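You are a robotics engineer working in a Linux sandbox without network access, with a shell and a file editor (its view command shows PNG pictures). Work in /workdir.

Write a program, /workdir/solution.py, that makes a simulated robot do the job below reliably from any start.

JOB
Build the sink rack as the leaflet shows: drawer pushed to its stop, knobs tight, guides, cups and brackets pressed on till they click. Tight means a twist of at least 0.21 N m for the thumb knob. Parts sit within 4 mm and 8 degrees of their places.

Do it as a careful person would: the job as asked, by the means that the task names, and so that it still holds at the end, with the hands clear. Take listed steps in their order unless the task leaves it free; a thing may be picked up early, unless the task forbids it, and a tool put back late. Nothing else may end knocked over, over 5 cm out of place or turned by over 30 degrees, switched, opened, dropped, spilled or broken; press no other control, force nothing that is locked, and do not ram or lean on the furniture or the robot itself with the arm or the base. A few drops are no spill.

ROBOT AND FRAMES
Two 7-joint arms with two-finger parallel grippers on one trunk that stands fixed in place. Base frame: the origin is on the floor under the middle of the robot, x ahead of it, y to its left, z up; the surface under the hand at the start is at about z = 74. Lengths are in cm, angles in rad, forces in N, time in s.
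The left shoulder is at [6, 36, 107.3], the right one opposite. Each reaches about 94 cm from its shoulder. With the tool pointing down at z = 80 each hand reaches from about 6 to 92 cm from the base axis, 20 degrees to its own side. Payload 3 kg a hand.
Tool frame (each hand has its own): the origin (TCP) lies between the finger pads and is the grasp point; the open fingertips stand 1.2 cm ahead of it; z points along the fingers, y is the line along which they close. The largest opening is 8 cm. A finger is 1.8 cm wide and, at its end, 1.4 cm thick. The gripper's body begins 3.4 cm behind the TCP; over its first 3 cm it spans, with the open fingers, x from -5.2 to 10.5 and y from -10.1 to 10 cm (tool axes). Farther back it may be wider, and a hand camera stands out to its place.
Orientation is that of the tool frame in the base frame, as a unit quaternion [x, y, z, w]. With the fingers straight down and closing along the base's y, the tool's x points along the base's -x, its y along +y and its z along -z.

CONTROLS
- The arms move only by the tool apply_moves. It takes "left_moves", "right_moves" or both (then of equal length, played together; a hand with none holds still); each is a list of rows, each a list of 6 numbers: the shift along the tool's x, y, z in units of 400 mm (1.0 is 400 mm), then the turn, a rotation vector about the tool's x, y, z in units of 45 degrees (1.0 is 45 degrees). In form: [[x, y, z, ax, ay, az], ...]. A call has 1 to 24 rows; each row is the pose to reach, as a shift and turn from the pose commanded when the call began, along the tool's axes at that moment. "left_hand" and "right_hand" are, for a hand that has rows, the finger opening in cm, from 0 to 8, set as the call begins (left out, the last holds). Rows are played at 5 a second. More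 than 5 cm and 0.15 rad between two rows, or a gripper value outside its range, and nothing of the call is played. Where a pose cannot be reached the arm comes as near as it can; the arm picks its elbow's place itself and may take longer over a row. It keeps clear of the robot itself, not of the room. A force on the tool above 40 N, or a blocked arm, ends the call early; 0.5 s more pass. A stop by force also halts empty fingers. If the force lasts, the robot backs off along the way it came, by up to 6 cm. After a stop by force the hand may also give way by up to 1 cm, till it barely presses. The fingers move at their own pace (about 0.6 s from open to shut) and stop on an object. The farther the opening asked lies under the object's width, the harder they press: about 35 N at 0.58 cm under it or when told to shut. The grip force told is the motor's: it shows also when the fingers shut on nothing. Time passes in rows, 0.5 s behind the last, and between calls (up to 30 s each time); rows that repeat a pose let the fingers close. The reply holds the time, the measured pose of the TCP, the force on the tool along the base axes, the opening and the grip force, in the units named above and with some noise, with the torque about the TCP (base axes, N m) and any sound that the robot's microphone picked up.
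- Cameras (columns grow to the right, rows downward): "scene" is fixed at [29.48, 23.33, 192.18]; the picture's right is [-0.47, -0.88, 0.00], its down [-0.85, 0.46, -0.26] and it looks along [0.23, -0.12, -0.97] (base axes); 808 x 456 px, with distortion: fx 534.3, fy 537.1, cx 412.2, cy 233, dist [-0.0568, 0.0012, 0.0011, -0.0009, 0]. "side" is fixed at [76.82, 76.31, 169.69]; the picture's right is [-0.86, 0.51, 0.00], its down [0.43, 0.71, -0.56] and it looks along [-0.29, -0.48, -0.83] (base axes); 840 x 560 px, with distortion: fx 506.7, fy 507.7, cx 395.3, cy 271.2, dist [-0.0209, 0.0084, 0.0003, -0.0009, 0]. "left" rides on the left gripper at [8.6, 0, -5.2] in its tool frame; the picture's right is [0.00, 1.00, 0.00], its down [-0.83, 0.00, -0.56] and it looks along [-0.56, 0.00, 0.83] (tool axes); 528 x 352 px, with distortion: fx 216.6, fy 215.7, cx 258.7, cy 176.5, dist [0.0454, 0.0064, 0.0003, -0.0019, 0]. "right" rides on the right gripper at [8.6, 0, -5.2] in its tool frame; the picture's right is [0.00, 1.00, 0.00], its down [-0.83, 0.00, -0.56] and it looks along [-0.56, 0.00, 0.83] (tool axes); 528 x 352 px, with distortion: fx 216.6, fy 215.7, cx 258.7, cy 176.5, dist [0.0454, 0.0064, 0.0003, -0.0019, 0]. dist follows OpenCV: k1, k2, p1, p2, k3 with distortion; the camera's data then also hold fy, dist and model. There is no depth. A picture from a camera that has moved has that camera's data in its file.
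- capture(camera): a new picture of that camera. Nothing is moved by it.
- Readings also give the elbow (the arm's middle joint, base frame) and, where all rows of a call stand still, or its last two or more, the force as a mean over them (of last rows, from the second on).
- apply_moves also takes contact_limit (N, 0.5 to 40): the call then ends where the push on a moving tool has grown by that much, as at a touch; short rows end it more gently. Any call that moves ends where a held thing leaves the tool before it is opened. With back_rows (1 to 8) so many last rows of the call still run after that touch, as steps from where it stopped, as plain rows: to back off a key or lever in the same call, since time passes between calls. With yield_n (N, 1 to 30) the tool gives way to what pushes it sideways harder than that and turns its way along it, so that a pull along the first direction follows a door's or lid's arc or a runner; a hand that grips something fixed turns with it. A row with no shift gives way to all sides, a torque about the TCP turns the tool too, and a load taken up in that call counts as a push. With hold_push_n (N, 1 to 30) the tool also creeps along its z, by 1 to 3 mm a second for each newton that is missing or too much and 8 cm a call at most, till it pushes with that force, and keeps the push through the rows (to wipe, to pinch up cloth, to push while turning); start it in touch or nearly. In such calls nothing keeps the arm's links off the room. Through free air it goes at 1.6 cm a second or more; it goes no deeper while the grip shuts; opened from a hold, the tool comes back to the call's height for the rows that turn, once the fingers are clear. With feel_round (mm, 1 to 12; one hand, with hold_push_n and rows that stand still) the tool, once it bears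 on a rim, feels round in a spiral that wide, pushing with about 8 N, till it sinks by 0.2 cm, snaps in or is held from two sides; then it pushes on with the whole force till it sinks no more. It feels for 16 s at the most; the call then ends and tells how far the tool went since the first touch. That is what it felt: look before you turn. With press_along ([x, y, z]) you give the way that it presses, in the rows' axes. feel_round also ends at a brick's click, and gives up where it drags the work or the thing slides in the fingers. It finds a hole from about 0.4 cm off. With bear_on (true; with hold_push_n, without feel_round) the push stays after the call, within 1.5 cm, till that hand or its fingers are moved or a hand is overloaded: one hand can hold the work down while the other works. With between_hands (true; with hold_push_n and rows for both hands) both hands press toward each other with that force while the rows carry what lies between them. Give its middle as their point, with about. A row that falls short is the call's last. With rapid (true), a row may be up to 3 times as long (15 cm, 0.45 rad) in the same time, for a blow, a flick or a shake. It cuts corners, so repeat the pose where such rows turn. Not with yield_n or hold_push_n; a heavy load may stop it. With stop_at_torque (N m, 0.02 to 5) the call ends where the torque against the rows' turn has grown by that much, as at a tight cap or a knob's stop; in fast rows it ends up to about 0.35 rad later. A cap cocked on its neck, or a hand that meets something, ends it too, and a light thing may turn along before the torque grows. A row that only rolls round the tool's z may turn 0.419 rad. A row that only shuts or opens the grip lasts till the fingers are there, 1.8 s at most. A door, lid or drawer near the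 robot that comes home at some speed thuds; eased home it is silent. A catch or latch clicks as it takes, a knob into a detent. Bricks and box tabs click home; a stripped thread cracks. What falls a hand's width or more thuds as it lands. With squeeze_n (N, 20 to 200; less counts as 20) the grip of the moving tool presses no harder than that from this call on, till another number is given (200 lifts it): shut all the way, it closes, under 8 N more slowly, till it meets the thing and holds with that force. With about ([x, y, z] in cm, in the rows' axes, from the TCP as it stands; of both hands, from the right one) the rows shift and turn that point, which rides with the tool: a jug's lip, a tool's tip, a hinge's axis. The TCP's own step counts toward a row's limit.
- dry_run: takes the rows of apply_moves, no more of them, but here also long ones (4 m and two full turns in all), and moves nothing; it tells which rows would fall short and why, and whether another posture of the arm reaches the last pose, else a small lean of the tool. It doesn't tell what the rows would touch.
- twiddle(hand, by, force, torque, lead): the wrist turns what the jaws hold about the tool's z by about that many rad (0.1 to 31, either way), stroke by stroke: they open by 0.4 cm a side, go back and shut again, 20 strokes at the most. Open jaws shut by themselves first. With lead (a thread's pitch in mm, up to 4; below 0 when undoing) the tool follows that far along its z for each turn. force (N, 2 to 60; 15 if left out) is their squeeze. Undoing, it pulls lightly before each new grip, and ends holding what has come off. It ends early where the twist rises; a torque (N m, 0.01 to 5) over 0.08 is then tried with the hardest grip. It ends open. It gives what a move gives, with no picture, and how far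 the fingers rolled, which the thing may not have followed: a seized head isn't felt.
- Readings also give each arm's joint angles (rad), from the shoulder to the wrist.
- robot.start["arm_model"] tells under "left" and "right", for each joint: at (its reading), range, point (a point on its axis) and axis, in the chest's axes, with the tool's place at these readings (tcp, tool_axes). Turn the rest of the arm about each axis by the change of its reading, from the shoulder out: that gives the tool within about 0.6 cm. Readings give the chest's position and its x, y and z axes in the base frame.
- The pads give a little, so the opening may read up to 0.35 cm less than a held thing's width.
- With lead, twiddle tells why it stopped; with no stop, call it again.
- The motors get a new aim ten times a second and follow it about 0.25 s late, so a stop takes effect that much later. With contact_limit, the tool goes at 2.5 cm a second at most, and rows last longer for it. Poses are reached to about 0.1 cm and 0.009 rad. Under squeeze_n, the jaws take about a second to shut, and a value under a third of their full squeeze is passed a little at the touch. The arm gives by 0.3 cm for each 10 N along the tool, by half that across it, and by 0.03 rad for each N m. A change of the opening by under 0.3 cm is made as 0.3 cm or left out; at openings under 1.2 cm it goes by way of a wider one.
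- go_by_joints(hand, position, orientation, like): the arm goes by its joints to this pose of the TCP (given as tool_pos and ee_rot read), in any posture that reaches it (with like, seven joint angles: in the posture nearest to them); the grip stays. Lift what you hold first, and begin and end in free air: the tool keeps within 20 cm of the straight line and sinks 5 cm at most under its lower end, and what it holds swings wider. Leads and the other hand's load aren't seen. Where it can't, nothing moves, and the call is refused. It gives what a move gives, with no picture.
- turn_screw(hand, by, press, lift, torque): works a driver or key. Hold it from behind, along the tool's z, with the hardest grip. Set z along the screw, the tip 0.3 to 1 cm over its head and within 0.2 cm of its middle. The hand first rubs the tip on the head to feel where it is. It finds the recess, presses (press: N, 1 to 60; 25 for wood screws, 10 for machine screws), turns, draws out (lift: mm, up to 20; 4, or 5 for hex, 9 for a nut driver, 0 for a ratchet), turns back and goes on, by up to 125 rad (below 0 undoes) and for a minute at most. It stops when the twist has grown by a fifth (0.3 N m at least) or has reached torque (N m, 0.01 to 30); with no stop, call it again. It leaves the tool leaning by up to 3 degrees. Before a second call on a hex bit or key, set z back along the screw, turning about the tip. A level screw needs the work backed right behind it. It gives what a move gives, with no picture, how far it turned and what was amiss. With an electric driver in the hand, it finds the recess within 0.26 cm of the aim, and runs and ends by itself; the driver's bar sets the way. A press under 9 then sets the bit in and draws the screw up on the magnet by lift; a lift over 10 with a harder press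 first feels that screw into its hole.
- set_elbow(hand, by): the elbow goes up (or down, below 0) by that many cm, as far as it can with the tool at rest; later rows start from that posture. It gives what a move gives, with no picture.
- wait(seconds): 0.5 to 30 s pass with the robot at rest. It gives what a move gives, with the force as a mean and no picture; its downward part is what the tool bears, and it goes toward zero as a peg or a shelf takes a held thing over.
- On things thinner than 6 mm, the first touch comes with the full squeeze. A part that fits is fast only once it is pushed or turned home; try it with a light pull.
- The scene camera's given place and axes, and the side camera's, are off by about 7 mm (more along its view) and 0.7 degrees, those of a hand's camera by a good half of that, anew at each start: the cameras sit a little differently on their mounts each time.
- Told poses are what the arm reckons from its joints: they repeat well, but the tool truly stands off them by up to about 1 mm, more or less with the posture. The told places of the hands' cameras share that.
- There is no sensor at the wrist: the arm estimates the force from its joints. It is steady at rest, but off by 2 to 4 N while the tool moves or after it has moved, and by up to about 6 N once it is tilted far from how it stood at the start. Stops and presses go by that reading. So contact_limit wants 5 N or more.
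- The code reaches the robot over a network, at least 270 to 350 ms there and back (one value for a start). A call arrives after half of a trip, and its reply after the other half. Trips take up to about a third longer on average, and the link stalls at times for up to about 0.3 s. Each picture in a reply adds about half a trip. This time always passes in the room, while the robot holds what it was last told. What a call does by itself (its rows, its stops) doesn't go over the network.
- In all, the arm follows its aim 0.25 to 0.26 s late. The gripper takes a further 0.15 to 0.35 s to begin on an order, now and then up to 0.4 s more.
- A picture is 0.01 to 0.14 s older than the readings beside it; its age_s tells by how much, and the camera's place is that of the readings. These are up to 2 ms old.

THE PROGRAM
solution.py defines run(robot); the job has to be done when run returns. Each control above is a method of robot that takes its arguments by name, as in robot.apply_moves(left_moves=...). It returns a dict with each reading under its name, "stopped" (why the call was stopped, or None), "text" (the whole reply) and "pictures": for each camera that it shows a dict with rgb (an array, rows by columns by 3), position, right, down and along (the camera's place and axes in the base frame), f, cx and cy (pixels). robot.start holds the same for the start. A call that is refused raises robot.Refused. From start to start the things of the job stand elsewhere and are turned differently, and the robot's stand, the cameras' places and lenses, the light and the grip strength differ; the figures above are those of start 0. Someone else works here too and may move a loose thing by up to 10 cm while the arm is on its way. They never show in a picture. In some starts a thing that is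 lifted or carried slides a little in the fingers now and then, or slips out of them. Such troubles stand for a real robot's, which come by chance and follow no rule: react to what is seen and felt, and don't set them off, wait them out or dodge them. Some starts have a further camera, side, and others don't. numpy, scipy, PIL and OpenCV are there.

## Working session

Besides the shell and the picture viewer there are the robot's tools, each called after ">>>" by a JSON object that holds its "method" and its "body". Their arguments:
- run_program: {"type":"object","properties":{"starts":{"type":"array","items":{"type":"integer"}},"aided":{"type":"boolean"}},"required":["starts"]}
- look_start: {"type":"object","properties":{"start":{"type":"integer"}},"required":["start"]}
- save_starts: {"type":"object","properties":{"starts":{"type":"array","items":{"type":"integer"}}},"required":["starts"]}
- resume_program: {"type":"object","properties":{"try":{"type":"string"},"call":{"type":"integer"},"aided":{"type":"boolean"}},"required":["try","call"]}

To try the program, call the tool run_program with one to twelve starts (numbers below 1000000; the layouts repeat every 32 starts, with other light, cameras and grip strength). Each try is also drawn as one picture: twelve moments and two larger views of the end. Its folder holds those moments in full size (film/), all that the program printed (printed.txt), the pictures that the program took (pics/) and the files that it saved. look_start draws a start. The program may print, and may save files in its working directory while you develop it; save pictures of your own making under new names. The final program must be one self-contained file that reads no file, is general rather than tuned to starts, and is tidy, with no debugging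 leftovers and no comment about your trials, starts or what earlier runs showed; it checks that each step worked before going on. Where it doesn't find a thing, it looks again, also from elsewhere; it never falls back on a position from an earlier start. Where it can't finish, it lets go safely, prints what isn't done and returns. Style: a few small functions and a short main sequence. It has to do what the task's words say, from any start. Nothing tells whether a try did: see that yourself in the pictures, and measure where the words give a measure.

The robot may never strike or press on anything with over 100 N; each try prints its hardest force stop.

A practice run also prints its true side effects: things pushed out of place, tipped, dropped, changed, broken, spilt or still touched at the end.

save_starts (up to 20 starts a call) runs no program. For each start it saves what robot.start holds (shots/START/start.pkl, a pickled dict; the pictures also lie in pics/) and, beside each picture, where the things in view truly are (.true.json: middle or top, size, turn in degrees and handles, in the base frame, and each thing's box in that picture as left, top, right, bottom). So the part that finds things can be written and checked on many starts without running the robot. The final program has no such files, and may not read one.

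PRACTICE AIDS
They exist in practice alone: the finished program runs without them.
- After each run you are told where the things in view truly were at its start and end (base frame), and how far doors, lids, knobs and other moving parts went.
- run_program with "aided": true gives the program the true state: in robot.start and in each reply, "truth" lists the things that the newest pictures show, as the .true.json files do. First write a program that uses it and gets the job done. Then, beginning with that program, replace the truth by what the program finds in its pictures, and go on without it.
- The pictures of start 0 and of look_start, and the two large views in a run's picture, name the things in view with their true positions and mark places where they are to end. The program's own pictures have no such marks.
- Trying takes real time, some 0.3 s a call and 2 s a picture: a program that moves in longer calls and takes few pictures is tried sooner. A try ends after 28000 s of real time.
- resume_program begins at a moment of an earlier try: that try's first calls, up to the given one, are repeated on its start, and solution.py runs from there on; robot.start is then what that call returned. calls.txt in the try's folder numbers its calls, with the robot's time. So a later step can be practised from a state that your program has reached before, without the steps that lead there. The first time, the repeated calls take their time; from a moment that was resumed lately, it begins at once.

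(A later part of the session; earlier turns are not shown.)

```bash
cd /workdir; cat src/d_vision.py
```

```text
# ------------------------------------------------------------------ pictures

MOUNT = frame((8.64, 0, -5.22), (-0.5623, 0, 0.8269), np.array([-0.8269, 0, -0.5623]))
ANY = (-2, -1, 998, 999)
TINTS = {  # ramps up and down over hue (degrees), saturation and lightness; 'dark' goes by the surroundings
    'white': (ANY, (-2, -1, 0.05, 0.1), (0.6, 0.8, 998, 999)),
    'pale': (ANY, (-2, -1, 0.1, 0.15), (0.28, 0.4, 998, 999)),
    'dark': (ANY, (-2, -1, 0.15, 0.28), (-2, -1, 0.53, 0.7)),
    'grey': ((208, 228, 290, 310), (0.025, 0.055, 0.16, 0.24), (0.25, 0.36, 998, 999)),
    'beige': ((48, 56, 74, 88), (0.08, 0.16, 0.42, 0.55), (0.25, 0.42, 998, 999)),
    'wood': ((47, 54, 66, 71), (0.2, 0.32, 998, 999), ANY),
    'brass': ((63, 69, 90, 100), (0.28, 0.48, 998, 999), ANY),
    'orange': ((16, 27, 47, 53), (0.18, 0.36, 998, 999), ANY),
    'green': ((95, 115, 172, 188), (0.05, 0.12, 998, 999), ANY),
    'blue': ((190, 205, 260, 280), (0.22, 0.34, 998, 999), ANY),
    'red': ((0, 8, 30, 36), (0.22, 0.36, 998, 999), ANY),
}


def fill(canvas, pixels, value):
    cv2.fillConvexPoly(canvas, cv2.convexHull((pixels * 16).astype(np.int32)), value, shift=4)


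class View:
    """A picture from a hand's camera, freed of the lens's distortion. `free` marks the pixels that show the room."""

    def __init__(self, arm, picture):
        self.arm, self.tints = arm, {}
        self.tool = frame(picture['position'], picture['along'], np.array(picture['down'])) @ inv(MOUNT)
        self.tool[:3, 3] = arm.pose[:3, 3]
        self.lens = np.array([[picture['f'], 0, picture['cx']], [0, picture['fy'], picture['cy']], [0, 0, 1]])
        raw = np.ascontiguousarray(picture['rgb'], np.uint8)
        self.size = raw.shape[1::-1]
        maps = cv2.initUndistortRectifyMap(self.lens, np.array(picture['dist']), None, self.lens, self.size, cv2.CV_32FC1)
        self.rgb = cv2.remap(raw, *maps, cv2.INTER_CUBIC, borderMode=cv2.BORDER_REPLICATE)
        free = cv2.remap(np.ones(raw.shape[:2], np.uint8), *maps, cv2.INTER_NEAREST)
        for piece in finger_pieces(arm.width):
            fill(free, self.pixels(carry(self.tool, piece.corners)), 0)
        self.free = cv2.erode(free, np.ones((7, 7)), borderValue=0)
        self.hands = [Thing(hand_kind(round(arm.other.width, 1)), arm.other.pose)]
        self.blot = 71 if arm.load or arm.other.load else int(1100 / (self.eye[2] - TABLE)) | 1
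        samples = raw[::4, ::4].reshape(-1, 3).astype(np.float32)
        samples = samples[samples.max(1) < 252]
        self.white = samples[samples.min(1) >= np.percentile(samples.min(1), 90)].mean(0)

    @property
    def pose(self):
        return self.tool @ MOUNT @ self.arm.camera_fix

    @property
    def eye(self):
        return self.pose[:3, 3]

    @property
    def matrix(self):
        return self.lens @ inv(self.pose)[:3]

    def pixels(self, points):
        seen = carry(self.matrix, points)
        return seen[..., :2] / np.maximum(seen[..., 2:], 0.2)

    def shows(self, points):
        columns, rows = np.clip(self.pixels(points).round(), 0, np.subtract(self.size, 1)).astype(int).T
        return (self.free[rows, columns] > 0) & (carry(self.matrix, points)[:, 2] > 3)

    def smooth(self):
        return cv2.GaussianBlur(self.rgb.astype(np.float32), (0, 0), 0.7) / self.white

    def tint(self, name):
        """How surely each pixel has that tint, from 0 to 255."""
        if not self.tints:
            red, green, blue = cv2.split(np.log(self.smooth() + 0.02))
            saturation, hue = cv2.cartToPolar(red - green, green - blue, angleInDegrees=True)
            surroundings = cv2.morphologyEx(green, cv2.MORPH_CLOSE, np.ones((self.blot, self.blot)))
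            for tint, ramps in TINTS.items():
                sure, lightness = 255, np.exp(green - 0.65 * surroundings * (tint == 'dark'))
                for value, (a, b, c, d) in zip((hue, saturation, lightness), ramps):
                    sure = sure * np.clip(np.minimum((value - a) / (b - a), (d - value) / (d - c)), 0, 1)
                self.tints[tint] = sure.astype(np.uint8)
        return self.tints[name]

    def hidden(self, points, things):
        """Which of the points lie behind the things or the other hand."""
        eye, hidden = self.eye, np.zeros(len(points), bool)
        rays = unit(points - eye)
        for thing in things + self.hands:
            to_thing, back = thing.middle - eye, inv(thing.pose)
            near = np.linalg.norm(np.cross(rays, to_thing), axis=1) < thing.kind.shape.radius + 0.2
            hidden[near] |= thing.kind.shape.hides(carry(back, points[near]), carry(back, eye), thing.kind.margin)
        return hidden


def blank(canvas, matrix, things, tints, over=np.inf):
    """Sets to zero where the things show one of the tints, or stand higher than `over`."""
    for thing in things:
        for corners, tint in thing.kind.shape.patches:
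            if tint in tints and tint != 'white' or (corners @ thing.pose[2, :3]).max() + thing.pose[2, 3] > over:
                seen = carry(matrix @ thing.pose, corners)
                if seen[:, 2].min() > 2:
                    fill(canvas, seen[:, :2] / seen[:, 2:], 0)


def plan(views, tint, height, known=()):
    """Map, on the relief's grid, of how surely the views agree on a tint at that height that no known thing explains."""
    cells = np.array([[0, Relief.CELL, Relief.CORNER[0]], [Relief.CELL, 0, Relief.CORNER[1]], [0, 0, height], [0, 0, 1]])
    total, count = np.zeros(Relief.SIZE, np.float32), np.full(Relief.SIZE, 0.5, np.float32)
    for view in views:
        shown, new = view.free.copy(), np.ones_like(view.free)
        blank(shown, view.matrix, known, [], height + 3)
        blank(new, view.matrix, [*known, *view.hands], [tint])
        layers = shown, view.tint(tint) * shown * cv2.erode(new, np.ones((5, 5)))
        free, sure = (cv2.warpPerspective(layer, view.matrix @ cells, Relief.SIZE[::-1], flags=cv2.WARP_INVERSE_MAP | 1)
                      for layer in layers)
        total += sure
        count += free
    return total / count / 255


def spots(views, tint, height, size, known):
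    """Places where a patch of that tint and about that size stands out, the clearest first."""
    coarse = 2 * Relief.CELL
    sure = cv2.resize(plan(views, tint, height, known), None, fx=0.5, fy=0.5, interpolation=cv2.INTER_AREA)
    peaks = cv2.GaussianBlur(sure, (0, 0), 0.35 * size / coarse) - cv2.GaussianBlur(sure, (0, 0), 1.1 * size / coarse)
    cells = np.argwhere((peaks > 0.025) & (peaks == cv2.dilate(peaks, np.ones((9, 9)))))
    return [np.r_[Relief.CORNER + (cell + 0.25) * coarse, height] for cell in cells[np.argsort(-peaks[tuple(cells.T)])]]


# ------------------------------------------------------------------ finding things by their tints

class Judge:
    """Tells how well a kind of thing, in poses near one place, agrees with the tints in the views."""
    TILE = 96

    def __init__(self, kind, middle, views, others, most=4, margin=1):
        self.shape, self.tints = kind.shape, sorted({patch[1] for patch in kind.shape.patches})
        self.reach = max(1.25 * kind.shape.radius + 1, kind.shape.radius + margin)
        probes = middle + 0.4 * kind.shape.radius * np.array([X, -X, Y, -Y])
        views = sorted((view for view in views if view.shows(probes).any()), key=lambda view: np.linalg.norm(view.eye - middle))
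        tiles = sorted((self.tile(view, middle, others) for view in views[:most + 2]), key=lambda tile: -tile[0])[:most]
        self.views = [tile[1] for tile in tiles]
        if tiles:
            self.matrices, self.eyes, free, sure = (np.array(column) for column in list(zip(*tiles))[2:])
            self.free, self.sure = np.vstack(free), [np.vstack(sure[:, k]).astype(np.float32) for k in range(len(self.tints))]

    def tile(self, view, middle, others):
        """Worth, view, camera, free pixels and tints of a small picture that is centred on the place."""
        eye, size = view.eye, (self.TILE, self.TILE)
        distance = np.linalg.norm(middle - eye)
        focal, half = self.TILE / 2 * distance / self.reach, self.TILE / 2
        matrix = np.array([[focal, 0, half], [0, focal, half], [0, 0, 1]]) @ inv(frame(eye, middle - eye, view.pose[:3, 1]))[:3]
        warp = view.matrix[:, :3] @ inv(matrix[:, :3])
        free, *sure = (cv2.warpPerspective(layer, warp, size, flags=cv2.WARP_INVERSE_MAP | 1)
                       for layer in [view.free] + [view.tint(tint) for tint in self.tints])
        grid = np.mgrid[1:self.TILE:3, 1:self.TILE:3][::-1].reshape(2, -1).T
        rays = np.c_[grid, np.ones(len(grid))] @ inv(matrix[:, :3]).T
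        depths = np.clip((eye[2] - middle[2]) / np.maximum(-rays[:, 2], 1e-3), distance / 2, distance + self.reach)
        hidden = view.hidden(eye + rays * depths[:, None], others).reshape(self.TILE // 3, -1)
        free[np.kron(hidden, np.ones((3, 3))) > 0] = 0
        blank(free, matrix, others + view.hands, self.tints)
        free = cv2.erode(free, np.ones((5, 5)))
        near = [np.maximum(0, 1 - cv2.distanceTransform((layer * free < 128).view(np.uint8), cv2.DIST_L2, 3) / 14) for layer in sure]
        return free[24:-24, 24:-24].mean() ** 2 / distance, view, matrix, eye, free, np.stack([np.divide(sure, 255), near], -1)

    def score(self, pose):
        """From 0 to 1: how much more each tint shows inside its outline than round it."""
        if not self.views:
            return 0
        corners = carry(pose, self.shape.patch_corners)
        seen = carry(self.matrices, corners)
        pixels = np.clip(seen[..., :2] / np.maximum(seen[..., 2:], 0.2), -200, 300)
        farthest = np.maximum.reduceat(np.linalg.norm(corners - self.eyes[:, None], axis=2), self.shape.patch_firsts[:-1], axis=1)
        canvas = np.zeros((len(self.views), self.TILE, self.TILE), np.uint8)
        for tile, points, order in zip(canvas, pixels, np.argsort(-farthest)):
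            for k in order:
                fill(tile, points[slice(*self.shape.patch_firsts[k:k + 2])], 1 + self.tints.index(self.shape.patches[k][1]))
        total, weights = 0, 1e-6
        for k, sure in enumerate(self.sure):
            outline = (canvas.reshape(self.free.shape) == k + 1).view(np.uint8)
            inside, ring = outline & self.free, (cv2.dilate(outline, np.ones((9, 9))) - outline) & self.free
            (within, near), round_it = cv2.mean(sure, inside)[:2], cv2.mean(sure, ring)[0]
            share = cv2.countNonZero(inside) / (cv2.countNonZero(outline) + 1)
            weight = min(1, cv2.countNonZero(outline) * (2 * self.reach / self.TILE) ** 2 / len(self.views) / 1.5)
            total += weight * max(within - round_it, 0.3 * near * (1 - round_it)) * min(1, 2 * share)
            weights += weight
        return total / weights - max(0, TABLE - 0.3 - corners[:, 2].min()) / 3

    def climb(self, pose, spread, steps, basis=None):
        """The best score and pose that random steps of shrinking size find."""
        best, step = self.score(pose), None
        for size in np.geomspace(1.2, 0.25, steps):
            if step is None:
                step = RANDOM.normal(size=6) * spread * size * (RANDOM.random(6) < 0.6)
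                if basis is not None:
                    step = basis @ step
                elif RANDOM.random() < 0.25:
                    step[:3] = 2 * step[0] * unit(pose[:3, RANDOM.integers(3)] * (1, 1, 0))
            trial = nudged(pose, carry(pose, self.shape.middle), step)
            score = self.score(trial)
            best, pose, step = (score, trial, step) if score > best else (best, pose, None)
        return best, pose


def nudged(pose, pivot, step):
    return shift(pivot) @ untwist(step) @ shift(-pivot) @ pose


def floor_at(things, spot):
    """Height of the table, or of the highest floor of a thing, under the spot."""
    floors = [thing.pose[2, 3] + FLOORS[thing.kind] for thing in things if thing.kind in FLOORS
              and (np.abs(carry(inv(thing.pose), spot)[:2]) < thing.kind.shape.corners.max(0)[:2]).all()]
    return max([TABLE] + [floor for floor in floors if floor < spot[2] + 1])


def resting(kind, ways, points, spot, floor):
    """The poses in which the thing lies in one of the ways on the floor, with one of those points of it over the spot."""
    poses = []
    for way, yaw, point in itertools.product(ways, kind.yaws, np.atleast_2d(points)):
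        pose = turn(Z, yaw) @ way
        poses.append(shift(*(spot - carry(pose, point))[:2], floor - carry(pose, kind.shape.corners)[:, 2].min()) @ pose)
    return poses


def guesses(kind, poses, views, others, count, steps, known=()):
    """The best of the poses, unlike each other and improved, with their scores; the best first."""
    judge = Judge(kind, carry(np.array(poses), kind.shape.middle).mean(0), views, others, 3 if count > 1 else 2)
    scores, starts = np.array([judge.score(pose) for pose in poses]), list(known)
    for k in np.argsort(-scores):
        if len(starts) < count and scores[k] > 0.05 and all(kind.angle(poses[k], other) > 30 for other in starts):
            starts.append(poses[k])
    return sorted((judge.climb(pose, kind.spread(pose), steps) for pose in starts), key=lambda guess: -guess[0])


# ------------------------------------------------------------------ fitting edges

def edge_samples(thing, view, others, reach):
    """For the edge points that show: edge strength across each, by half pixels, and how they move in the picture
    with the thing (the first six columns) and with the camera."""
    shape, camera = thing.kind.shape, view.pose
    index, bounds = shape.seen_from(carry(inv(thing.pose), camera[:3, 3]))
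    points = carry(thing.pose, shape.points[index])
    keep = view.shows(points) & ~view.hidden(points, others)
    index, bounds, points = index[keep], bounds[keep], points[keep]
    pixels, seen = view.pixels(points), carry(inv(camera), points)
    along = unit(view.pixels(points + 0.01 * shape.along[index] @ thing.pose[:3, :3].T) - pixels)
    across = along[:, ::-1] * (1, -1)
    steps = np.arange(-reach - 0.5, reach + 0.6, 0.5)
    places = (pixels[:, None] + steps[:, None] * across[:, None])[:, None] + (np.arange(-1, 2)[:, None] * along[:, None])[:, :, None]
    if not len(points):
        return np.zeros((0, len(steps) - 2)), np.zeros((0, 12))
    colours = cv2.remap(view.smooth(), places.reshape(len(points), -1, 2).astype(np.float32), None, cv2.INTER_CUBIC,
                        borderMode=cv2.BORDER_REPLICATE).reshape(len(points), 3, -1, 3).mean(1)
    strength = np.linalg.norm(colours[:, 2:] - colours[:, :-2], axis=2)
    slope = across * view.lens.diagonal()[:2] / seen[:, 2:]
    by_camera = np.c_[slope, -(slope * seen[:, :2]).sum(1) / seen[:, 2]]
    by_room = by_camera @ camera[:3, :3].T
    return strength, np.c_[by_room, np.cross(points - thing.middle, by_room), -by_camera, -np.cross(seen, by_camera)]


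def ridges(strength):
    """Edge strength, capped and measured against its surroundings."""
    capped = (strength / (strength + 0.08)).astype(np.float32)
    return capped - cv2.GaussianBlur(capped, (0, 1), 5, borderType=cv2.BORDER_REPLICATE)


def best_step(strength, moves, spread):
    """The step, drawn round zero with that spread, that lays the points on the strongest edges."""
    gain, middle, rows = ridges(strength), strength.shape[1] // 2, np.arange(len(strength))
    mean, scatter = np.zeros(len(spread)), np.eye(len(spread))
    for blur in (3, 3, 2, 2, 1.5, 1, 1, 0.5):
        draws = RANDOM.multivariate_normal(mean, scatter, 250, method='cholesky')
        columns = np.clip(np.rint(2 * (draws * spread) @ moves.T).astype(int) + middle, 0, 2 * middle)
        scores = cv2.GaussianBlur(gain, (0, 1), blur)[rows, columns].mean(1) - 0.001 * (draws ** 2).sum(1)
        elite = draws[np.argsort(-scores)[:25]]
        scatter = 0.8 * np.cov((elite - mean).T, ddof=0) + 0.2 * scatter + 1e-6 * np.eye(len(spread))
        mean = elite.mean(0)
    return mean * spread


def nearest_edges(strength):
    """Offset (pixels) and weight of the edge nearest to each point."""
    offsets, rows = (np.arange(1, strength.shape[1] - 1) - strength.shape[1] // 2) / 2, np.arange(len(strength))
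    inner = strength[:, 1:-1]
    merit = ((inner >= strength[:, :-2]) & (inner > strength[:, 2:])) * inner * np.exp(-0.5 * (offsets / 1.2) ** 2)
    peak = merit.argmax(1)
    before, at, after = (strength[rows, peak + k] for k in range(3))
    offset = offsets[peak] + 0.25 * (before - after) / np.minimum(before - 2 * at + after, -1e-6)
    weight = (merit[rows, peak] > 0) * at ** 2 / (at ** 2 + 0.05 ** 2) / (1 + (offset / 0.9) ** 2) ** 2
    return np.where(weight > 0, offset, 0), weight


def weakest_agreement(moves, weights):
    """How well the edges agree that fix the thing along the line where they agree least."""
    ways, few = unit(moves[:, :3]), 2 * np.eye(3)
    return eigh(ways.T * weights @ ways + few * weights.mean(), ways.T @ ways + few, eigvals_only=True)[0]


def fit(thing, views, others, spread, basis=np.eye(6), camera_spread=np.zeros(6), searches=(1, 0.35)):
    """Moves the thing, and with a camera spread the first view's camera, till its edges lie on those in the views.
    `spread` is how far off it may be along the axes of `basis`. Returns how well the edges agree, from 0 to 1."""
    arm, spread = views[0].arm, np.r_[spread, camera_spread]
    scale = np.eye(12) * spread
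    scale[:6, :6] = basis @ scale[:6, :6]
    scale, gone, agreement = scale[:, spread > 0], np.zeros((spread > 0).sum()), 0
    for search in (*searches, 0, 0, 0, 0):
        samples = [edge_samples(thing, view, others, 14 if search else 3) for view in views]
        strength, moves = (np.vstack(column) for column in zip(*samples))
        if len(strength) < 12:
            return 0
        if search:
            some = RANDOM.permutation(len(moves))[:900]
            step = best_step(strength[some], moves[some] @ scale, np.full(len(gone), search))
        else:
            offsets, weights = nearest_edges(strength)
            weighted, agreement = (moves @ scale).T * weights, weakest_agreement(moves, weights)
            step = np.linalg.solve(weighted @ moves @ scale + 4 * np.eye(len(gone)), weighted @ offsets - 4 * gone)
        gone += step
        thing.pose = nudged(thing.pose, thing.middle, scale[:6] @ step)
        arm.camera_fix = arm.camera_fix @ untwist(scale[6:] @ step)
    return agreement


def telling(thing, views, others):
    """From 0.5 to 1: how far the views agree that it is dark where the thing has its telltales."""
    points, darkness = carry(thing.pose, np.reshape(thing.kind.telltales, (-1, 3))), [1]
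    for view in views if len(points) else ():
        columns, rows = view.pixels(points[view.shows(points) & ~view.hidden(points, others)]).round().astype(int).T
        darkness.extend(cv2.dilate(view.tint('dark'), np.ones((3, 3)))[rows, columns] / 255)
    return 0.5 + 0.5 * np.mean(darkness) ** 2


def merit(thing, views, others, spread=None):
    """Fits the thing to the best of the views and tells, from 0 to about 1, how well tints and edges then agree."""
    judge = Judge(thing.kind, thing.middle, views, others)
    if not judge.views:
        return 0
    agreement = fit(thing, judge.views, others, thing.kind.slack(thing.pose) if spread is None else spread)
    return np.sqrt(max(judge.score(thing.pose), 0) * agreement) * telling(thing, judge.views, others) / thing.kind.plain


def refit(thing, views, others):
    """Fits a thing that can only have moved along the table."""
    return merit(thing, views, others, thing.kind.slack(thing.pose) * (1, 1, 0, 0, 0, 1))


def level(kind, pose):
    """The pose of a round thing, spun so that its grips stand upright."""
    if kind.spin is None:
        return pose
    return max((pose @ spin for spin in turns(kind.spin, 120)), key=lambda spun: spun[2, :3] @ np.cross(Y, kind.spin))


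def laid_flat(thing, others):
    """The thing in the nearest pose in which it rests flat on what is under it, and by how many degrees that tilts it."""
    kind, pose = thing.kind, level(thing.kind, thing.pose)
    up = max((pose[:3, :3] @ (rest @ inv(same))[2, :3] for rest in kind.rests for same in kind.alike), key=lambda up: up[2])
    tilt = np.arccos(min(up[2], 1))
    pose = nudged(pose, thing.middle, np.r_[0, 0, 0, unit(np.cross(up, Z)) * tilt])
    return Thing(kind, raised(pose, floor_at(others, thing.middle) - carry(pose, kind.shape.corners)[:, 2].min())), np.degrees(tilt)


def settle(thing, views, others):
    """Like `merit`, but takes the thing to lie flat unless the views speak against that."""
    worth = merit(thing, views, others)
    flat, tilt = laid_flat(thing, others)
    flat_worth = merit(flat, views, others, thing.kind.slack(flat.pose) * (1, 1, 0.3, 0, 0, 1)) if tilt < 25 else 0
    if flat_worth > 0.9 * worth and not clashes(flat, others):
        thing.pose = flat.pose
        return max(worth, flat_worth)
    thing.pose = level(thing.kind, thing.pose)
    return 0.95 * worth


def clashes(thing, others):
    """Whether the thing would fill room that another fills."""
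    points = carry(thing.pose, thing.kind.shape.points[::5])
    return any((other.kind.shape.depth(carry(inv(other.pose), points)) < -0.2).mean() > 0.2 for other in others
               if np.linalg.norm(other.middle - thing.middle) < other.kind.shape.radius + 1)


def weighed(kind, poses, views, others):
    """Merit and fitted pose for each of the poses."""
    things = [Thing(kind, pose) for pose in poses]
    return [(settle(thing, views, others) * (not clashes(thing, others)), thing.pose) for thing in things]


def best_of(found):
    return max([(0, None), *found], key=lambda entry: entry[0])


def resolve(kind, pose, views, others):
    """The merit and the likeliest pose of a thing that lies about where that pose says, in whatever way."""
    found = [(0, pose)]
    for count, steps in ((4, 40), (6, 50)) if kind.leans else ((3, 70),):
        middle = carry(found[0][1], kind.shape.middle)
        poses = resting(kind, kind.rests + kind.leans, kind.shape.middle, middle, floor_at(others, middle))
        found = guesses(kind, poses, views, others, count, steps, [guess[1] for guess in found[:2]])
    return best_of(weighed(kind, [pose for score, pose in found[:3] if score > 0.8 * found[0][0]], views, others))


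def sightings(kind, views, others, allowed):
    """Rough poses in which the views seem to show a thing of that kind at an allowed spot, the likeliest first."""
    found = []
    for tint, points, size in kind.cues:
        heights = [TABLE + 0.2 + carry(rest, points)[..., 2].mean() - carry(rest, kind.shape.corners)[:, 2].min() for rest in kind.rests]
        heights = [max(heights), min(heights)] if np.ptp(heights) > 4 else [np.median(heights)]
        heights += [heights[-1] + other.pose[2, 3] - TABLE for other in others if other.kind is SHELF and other.fitted]
        for height in heights:
            for spot in list(filter(allowed, spots(views, tint, height, size, others)))[:20]:
                found += guesses(kind, resting(kind, kind.rests, points, spot, floor_at(others, spot)), views, others, 1, 30)
    things = [Thing(kind, pose) for score, pose in sorted(found, key=lambda guess: -guess[0])[:10] if score > 0.15]
    return [thing.pose for thing in sorted(things, key=lambda thing: -merit(thing, views, others))]


def search(kind, views, others, allowed, known=(), tries=3):
    """The merit and the pose of the clearest thing of that kind that the views show, at a known pose or elsewhere."""
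    def leads():
        yield from known
        yield from sightings(kind, views, others, allowed)

    best, tried = best_of(weighed(kind, known, views, others)), []
    for pose in leads() if best[0] < CLEAR else ():
        middle = carry(pose, kind.shape.middle)
        if all(np.linalg.norm(middle - place) > 0.8 for place in tried):
            tried.append(middle)
            worth, pose = resolve(kind, pose, views, others)
            DEBUG > 1 and print('    ', kind.name, middle.round(1), round(worth, 2))
            best = best_of([best, (worth and worth * allowed(carry(pose, kind.shape.middle)), pose)])
        if len(tried) == tries or best[0] > CLEAR:
            break
    return best_of([best, *weighed(kind, [best[1] @ twin for twin in kind.twins if best[0] > DOUBTFUL / 2], views, others)])


DOUBTFUL, SURE, CLEAR = 0.42, 0.6, 0.8
```

```bash
cd /workdir; cat src/e_look.py src/f_stock.py
```

```text
# ------------------------------------------------------------------ looking

SLANTS = (20, 34, 48)


def capture(arm):
    return View(arm, arm.shop.call('capture', camera=arm.side)['pictures'][arm.side])


def vantages(arm, points, distance, slants, left_out):
    """Tool poses from which the camera looks at the points, the lines of sight, and the cost of each."""
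    middle, relief, in_sight = points.mean(0), arm.shop.relief(), arm.shop.relief(*left_out)
    cameras = np.array([shift(middle) @ turn(Z, heading) @ turn(X, 180 - slant) @ shift(0, 0, -distance * stretch)
                        for heading in range(0, 360, 30) for slant in slants for stretch in (1, 1.25, 1.55)])
    tools, eyes = cameras @ inv(MOUNT), cameras[:, :3, 3]
    costs, joints = arm.costs(tools, relief)
    costs += 2.5 * (np.linalg.norm(eyes - middle, axis=1) / distance - 1)
    if arm.other.load:
        back, hand = inv(arm.other.pose), hand_kind(round(arm.other.width, 1)).shape
        costs += [5 * hand.hides(carry(back, points), carry(back, eye)).mean() for eye in eyes]
        costs[arm.gaps(joints) < 3.5] = np.inf
    costs[relief.headroom(carry(tools, arm.outline()), relief.wide) < 1.5] = np.inf
    rays = unit(eyes[:, None] - points)
    sights = points[:, None] + rays[:, :, None] * np.arange(1.5, distance, 0.5)[:, None]
    costs += 5 * (in_sight.headroom(sights, in_sight.top) < -0.3).mean(1)
    return tools, unit(eyes - middle), costs


def look(arm, points, distance, count, slants=SLANTS, left_out=(), had=()):
    """Pictures of the points from several sides, other than those of the views already had."""
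    points, views = np.atleast_2d(points), []
    tools, lines, costs = vantages(arm, points, distance, slants, left_out)

    def likeness(line):
        return 6 * np.maximum(0, 1 - np.linalg.norm(lines - line, axis=1) / 0.85)

    costs += sum(likeness(unit(view.eye - points.mean(0))) for view in had)
    for _ in range(count + 5):
        if len(views) == count or not np.isfinite(costs).any():
            break
        best = np.argmin(costs + np.linalg.norm(twist(inv(arm.pose) @ tools)[:, 3:], axis=1) * 0.4)
        try:
            arm.travel(tools[best], None if arm.load else WIDEST)
            views.append(capture(arm))
        except Blocked as trouble:
            print(trouble)
        costs += likeness(lines[best])
        costs[best] = np.inf
    return views


class Shop:
    """The robot, its arms and what is known of the things on the table."""

    def __init__(self, robot):
        self.robot, self.readings, self.things = robot, dict(robot.start), []
        self.arms = [Arm(self, 'left'), Arm(self, 'right')]
        self.known, self.table, self.ground = False, None, np.full(Relief.SIZE, TABLE, np.float32)
        self.clicks, self.setbacks, self.last_seen = 0, 0, {}

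    def call(self, name, **arguments):
        """Gives an order to the robot; counts the clicks heard and notices a load that is lost."""
        try:
            reply = getattr(self.robot, name)(**arguments)
        except self.robot.Refused as refusal:
            raise Blocked(f'the robot refused: {refusal}') from refusal
        self.readings.update(reply)
        self.clicks += 'snap' in reply.get('text', '')
        for arm in self.arms:
            if arm.load and arm.width < min(arm.grip.width / 2, 0.6):
                lost, arm.load = Thing(arm.load.kind, arm.pose @ arm.hold), None
                self.last_seen[lost.kind] = lost.middle
                raise Trouble(f'the {lost.kind.name} has left the {arm.side} hand')
        return reply

    @property
    def base(self):
        return self.all(BASE)[0]

    @property
    def holder(self):
        return next((arm for arm in self.arms if arm.load), None)

    def move(self, thing, pose):
        """Notes a new pose of the thing; the parts of the rack move together."""
        change = pose @ inv(thing.pose)
        for other in self.things:
            if other is thing or thing.fitted and other.fitted:
                other.pose = change @ other.pose

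    def missing(self, kind):
        """How many things of that kind are not accounted for."""
        return COUNTS[kind] - len(self.all(kind)) - any(arm.load and arm.load.kind is kind for arm in self.arms)

    def whims(self, costs):
        """Random extra costs that grow with each setback, so that a step is tried in new ways."""
        return RANDOM.random(np.shape(costs)) * 1.5 * self.setbacks

    def forget(self, thing):
        self.things.remove(thing)
        self.last_seen[thing.kind] = thing.middle

    def all(self, kind):
        return [thing for thing in self.things if thing.kind is kind]

    def without(self, *left_out):
        return [thing for thing in self.things if thing not in left_out]

    def relief(self, *left_out):
        return Relief(self.without(*left_out) if self.known else [UNSEEN], self.ground)

    def loose(self, kind):
        return [thing for thing in self.all(kind) if not thing.fitted]

    def on_table(self, spot, margin):
        return Relief.under(spot, self.table) > margin

    def reach(self, spot):
        """How far out the nearer arm has to reach for the spot."""
        return min(arm.reach(spot) for arm in self.arms)

    def at_hand(self, spot):
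        return self.on_table(spot, -1.5) and self.reach(spot) < 95

    def handiest_arm(self, spot):
        return min(self.arms, key=lambda arm: abs(arm.reach(spot) - EASY_REACH))


# ------------------------------------------------------------------ taking stock

def table_top(views):
    """Map of how far inside the table's edge each spot is."""
    bright = (plan(views, 'pale', TABLE) > 0.45).astype(np.uint8)
    outlines = cv2.findContours(cv2.morphologyEx(bright, cv2.MORPH_OPEN, np.ones((7, 7))), cv2.RETR_EXTERNAL, cv2.CHAIN_APPROX_SIMPLE)[0]
    areas = [cv2.contourArea(outline) for outline in outlines]
    top = np.zeros_like(bright)
    cv2.fillConvexPoly(top, cv2.convexHull(np.vstack([o for o, area in zip(outlines, areas) if area > max(areas) / 5])), 1)
    return Relief.CELL * (cv2.distanceTransform(top, cv2.DIST_L2, 3) - cv2.distanceTransform(1 - top, cv2.DIST_L2, 3))


def cloths(views):
    """Heights of the cloths on the table."""
    cloth = (plan(views, 'blue', TABLE + 1) + plan(views, 'red', TABLE + 1) > 0.35).astype(np.uint8)
    cloth = cv2.morphologyEx(cloth, cv2.MORPH_CLOSE, np.ones((3, 3)))
    cloth &= cv2.dilate(cv2.erode(cloth, np.ones((19, 19))), np.ones((49, 49)))
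    return TABLE + np.minimum(4, 1.5 * Relief.CELL * cv2.distanceTransform(cloth, cv2.DIST_L2, 3))


def likeliest(kind, poses, views, others):
    """The merit and pose of a big thing that stands level near one of the poses."""
    judge = Judge(kind, carry(np.array(poses), kind.shape.middle).mean(0), views, others, 5, 10)
    best = np.argsort([judge.score(pose) for pose in poses])[-3:]
    things = [Thing(kind, judge.climb(poses[k], kind.spread(poses[k]) / 2, 50)[1]) for k in best]
    return best_of((merit(thing, views, others, kind.slack(thing.pose) * (2, 2, 0, 0, 0, 1)), thing.pose) for thing in things)


def furnish(shop, kind, poses, views):
    """Adds a tray or the leaflet, which stands near one of the poses."""
    worth, pose = likeliest(kind, poses, views, shop.things)
    if worth:
        shop.things.append(Thing(kind, pose))


def behind(base):
    """Where the leaflet may stand."""
    return [shift(base.middle[0] + x, base.middle[1] + y, TABLE) @ turn(Z, yaw) @ LEAFLET.rests[0]
            for x in np.arange(14, 31, 1.5) for y in np.arange(-9, 10, 1.5) for yaw in range(-105, -74, 6)]


def beneath(part):
    """Where the tray under a part may lie."""
    return [shift(part.middle[0] + x, part.middle[1] + y, TABLE) @ turn(Z, -90) for x in range(-17, 6, 2) for y in range(-13, 10, 2)]


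def survey(shop, forward=(50, 76), sideways=((12, 35, 58), (10, -15, -40)), distance=33, slants=(10, 22)):
    """Pictures of the whole table."""
    views = []
    for arm, columns in zip(shop.arms, sideways):
        for k, y in enumerate(columns):
            for x in forward[::(-1) ** k]:
                views += look(arm, (x, y, TABLE), distance, 1, slants)
    return views


def calibrate(arm):
    """Finds how the hand's camera really sits, from pictures of the base; returns these."""
    base, others = arm.shop.base, arm.shop.without(arm.shop.base)
    for _ in range(3):
        views = look(arm, carry(base.pose, [(u, v, 2) for u, v in STUDS]), 19, 5, (8, 30, 48))
        for reach in (1, 1.5, 1):
            trial, arm.camera_fix, agreement = Thing(BASE, base.pose), SAME, 0
            for _ in range(2 * (len(views) > 3)):
                trial.pose[2, 3] = TABLE
                agreement = fit(trial, views, others, BASE.slack(base.pose) * (reach, reach, 0.2, 0.5, 0.5, reach), camera_spread=CAMERA_SLACK)
            DEBUG and print(arm.side, len(views), round(agreement, 2), (twist(arm.camera_fix) * [1, 1, 1, 57, 57, 57]).round(2), trial.middle.round(2))
            if agreement > 0.33:
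                base.pose = trial.pose
                return views
        arm.camera_fix = SAME
        inspect(arm, base)
    raise Trouble(f'the {arm.side} camera cannot be calibrated')


def within(distance, middle):
    return lambda spot: np.linalg.norm((spot - middle)[:2]) < distance


def close_views(arm, thing, count=2, farther=0, had=(), slants=SLANTS):
    """Pictures of the thing; a free other hand takes those that this one cannot."""
    points, views = carry(thing.pose, thing.kind.shape.points[::len(thing.kind.shape.points) // 14]), []
    for taker in (arm,) if arm.shop.holder else (arm, arm.other):
        if len(views) < count:
            views += look(taker, points, 10 + thing.kind.shape.radius + farther, count - len(views), slants, [thing], [*had, *views])
    return views


def inspect(arm, thing):
    """Looks closely at a loose thing, or for it round its place, and corrects its pose. Returns the views that show it."""
    shop, kind = arm.shop, thing.kind
    for count, farther in ((2, 0), (2, 10), (3, 0)):
        views = close_views(arm, thing, count, farther)
        worth, pose = search(kind, views, shop.without(thing), within(14, thing.middle), [thing.pose])
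        DEBUG and print('inspect', kind.name, thing.middle.round(1), len(views), round(worth, 2), pose is None or np.round(gap(pose, thing.pose), 1))
        moved = worth > DOUBTFUL and np.linalg.norm(carry(pose, kind.shape.middle) - thing.middle)
        if worth > DOUBTFUL:
            thing.pose = pose
        if worth > SURE and moved < 3 and not farther:
            return views
        if worth < DOUBTFUL and farther:
            break
    return []


def gather(shop, kind, views, closely):
    """Adds what the views show of the missing things of that kind."""
    refuted = []
    while shop.missing(kind) and len(refuted) < 3:
        worth, pose = search(kind, views, shop.things, lambda spot: shop.at_hand(spot) and not any(near(spot) for near in refuted))
        DEBUG and print('gather', kind.name, round(worth, 2), pose is None or carry(pose, kind.shape.middle).round(1))
        if worth < DOUBTFUL:
            return
        thing = Thing(kind, pose)
        shop.things.append(thing)
        if closely and not inspect(shop.handiest_arm(thing.middle), thing):
            shop.things.remove(thing)
            refuted.append(within(3, carry(pose, kind.shape.middle)))


def look_again(shop, kind):
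    """Looks for a missing thing round where one was last seen, then all over the table."""
    if kind in shop.last_seen:
        spot = shop.last_seen.pop(kind)
        spot[2] = floor_at(shop.things, spot)
        gather(shop, kind, look(shop.handiest_arm(spot), spot + np.c_[circle(5, sides=8), np.ones(8)], 24, 4, (10, 25, 40)), True)
    if shop.missing(kind):
        forward = np.arange(RANDOM.uniform(36, 46), 92, 16)
        sideways = np.array([(14, 31, 48, 65), (2, -15, -32, -49)]) + RANDOM.uniform(-6, 6)
        gather(shop, kind, survey(shop, forward, sideways, 21, (5, 15, 28)), True)


def take_stock(shop):
    """Finds all the parts and the things round them, and calibrates the cameras."""
    views = survey(shop)
    shop.table, cloth = table_top(views), cloths(views)
    for kind in (BASE, DRAWER, POST, SHELF, CUP):
        gather(shop, kind, views, False)
    base = shop.base
    furnish(shop, LEAFLET, behind(base), views)
    base.fitted, shop.known, shop.ground = True, True, np.maximum(cloth, TABLE + 4)
    for arm in shop.arms[::-1]:
        views += calibrate(arm)
    shop.things = shop.without(*shop.all(CUP))
    furnish(shop, DRAWER_TRAY, beneath(shop.all(DRAWER)[0]), views)
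    furnish(shop, SHELF_TRAY, beneath(shop.all(SHELF)[0]), views)
    for thing in shop.without(base):
        (settle if thing.kind in COUNTS else refit)(thing, views, shop.without(thing))
    small = (CUP, ROD, BRACKET, KNOB, GUIDE)
    for kind in small:
        gather(shop, kind, views, False)
    shop.table, shop.ground = table_top(views[:12]), cloths(views[:12])
    for kind in (DRAWER, *small):
        for thing in shop.all(kind):
            if not inspect(shop.handiest_arm(thing.middle), thing):
                shop.things.remove(thing)
        gather(shop, kind, views, True)


CAMERA_SLACK = np.repeat([0.25, 0.005], 3)
DEBUG = 0
```

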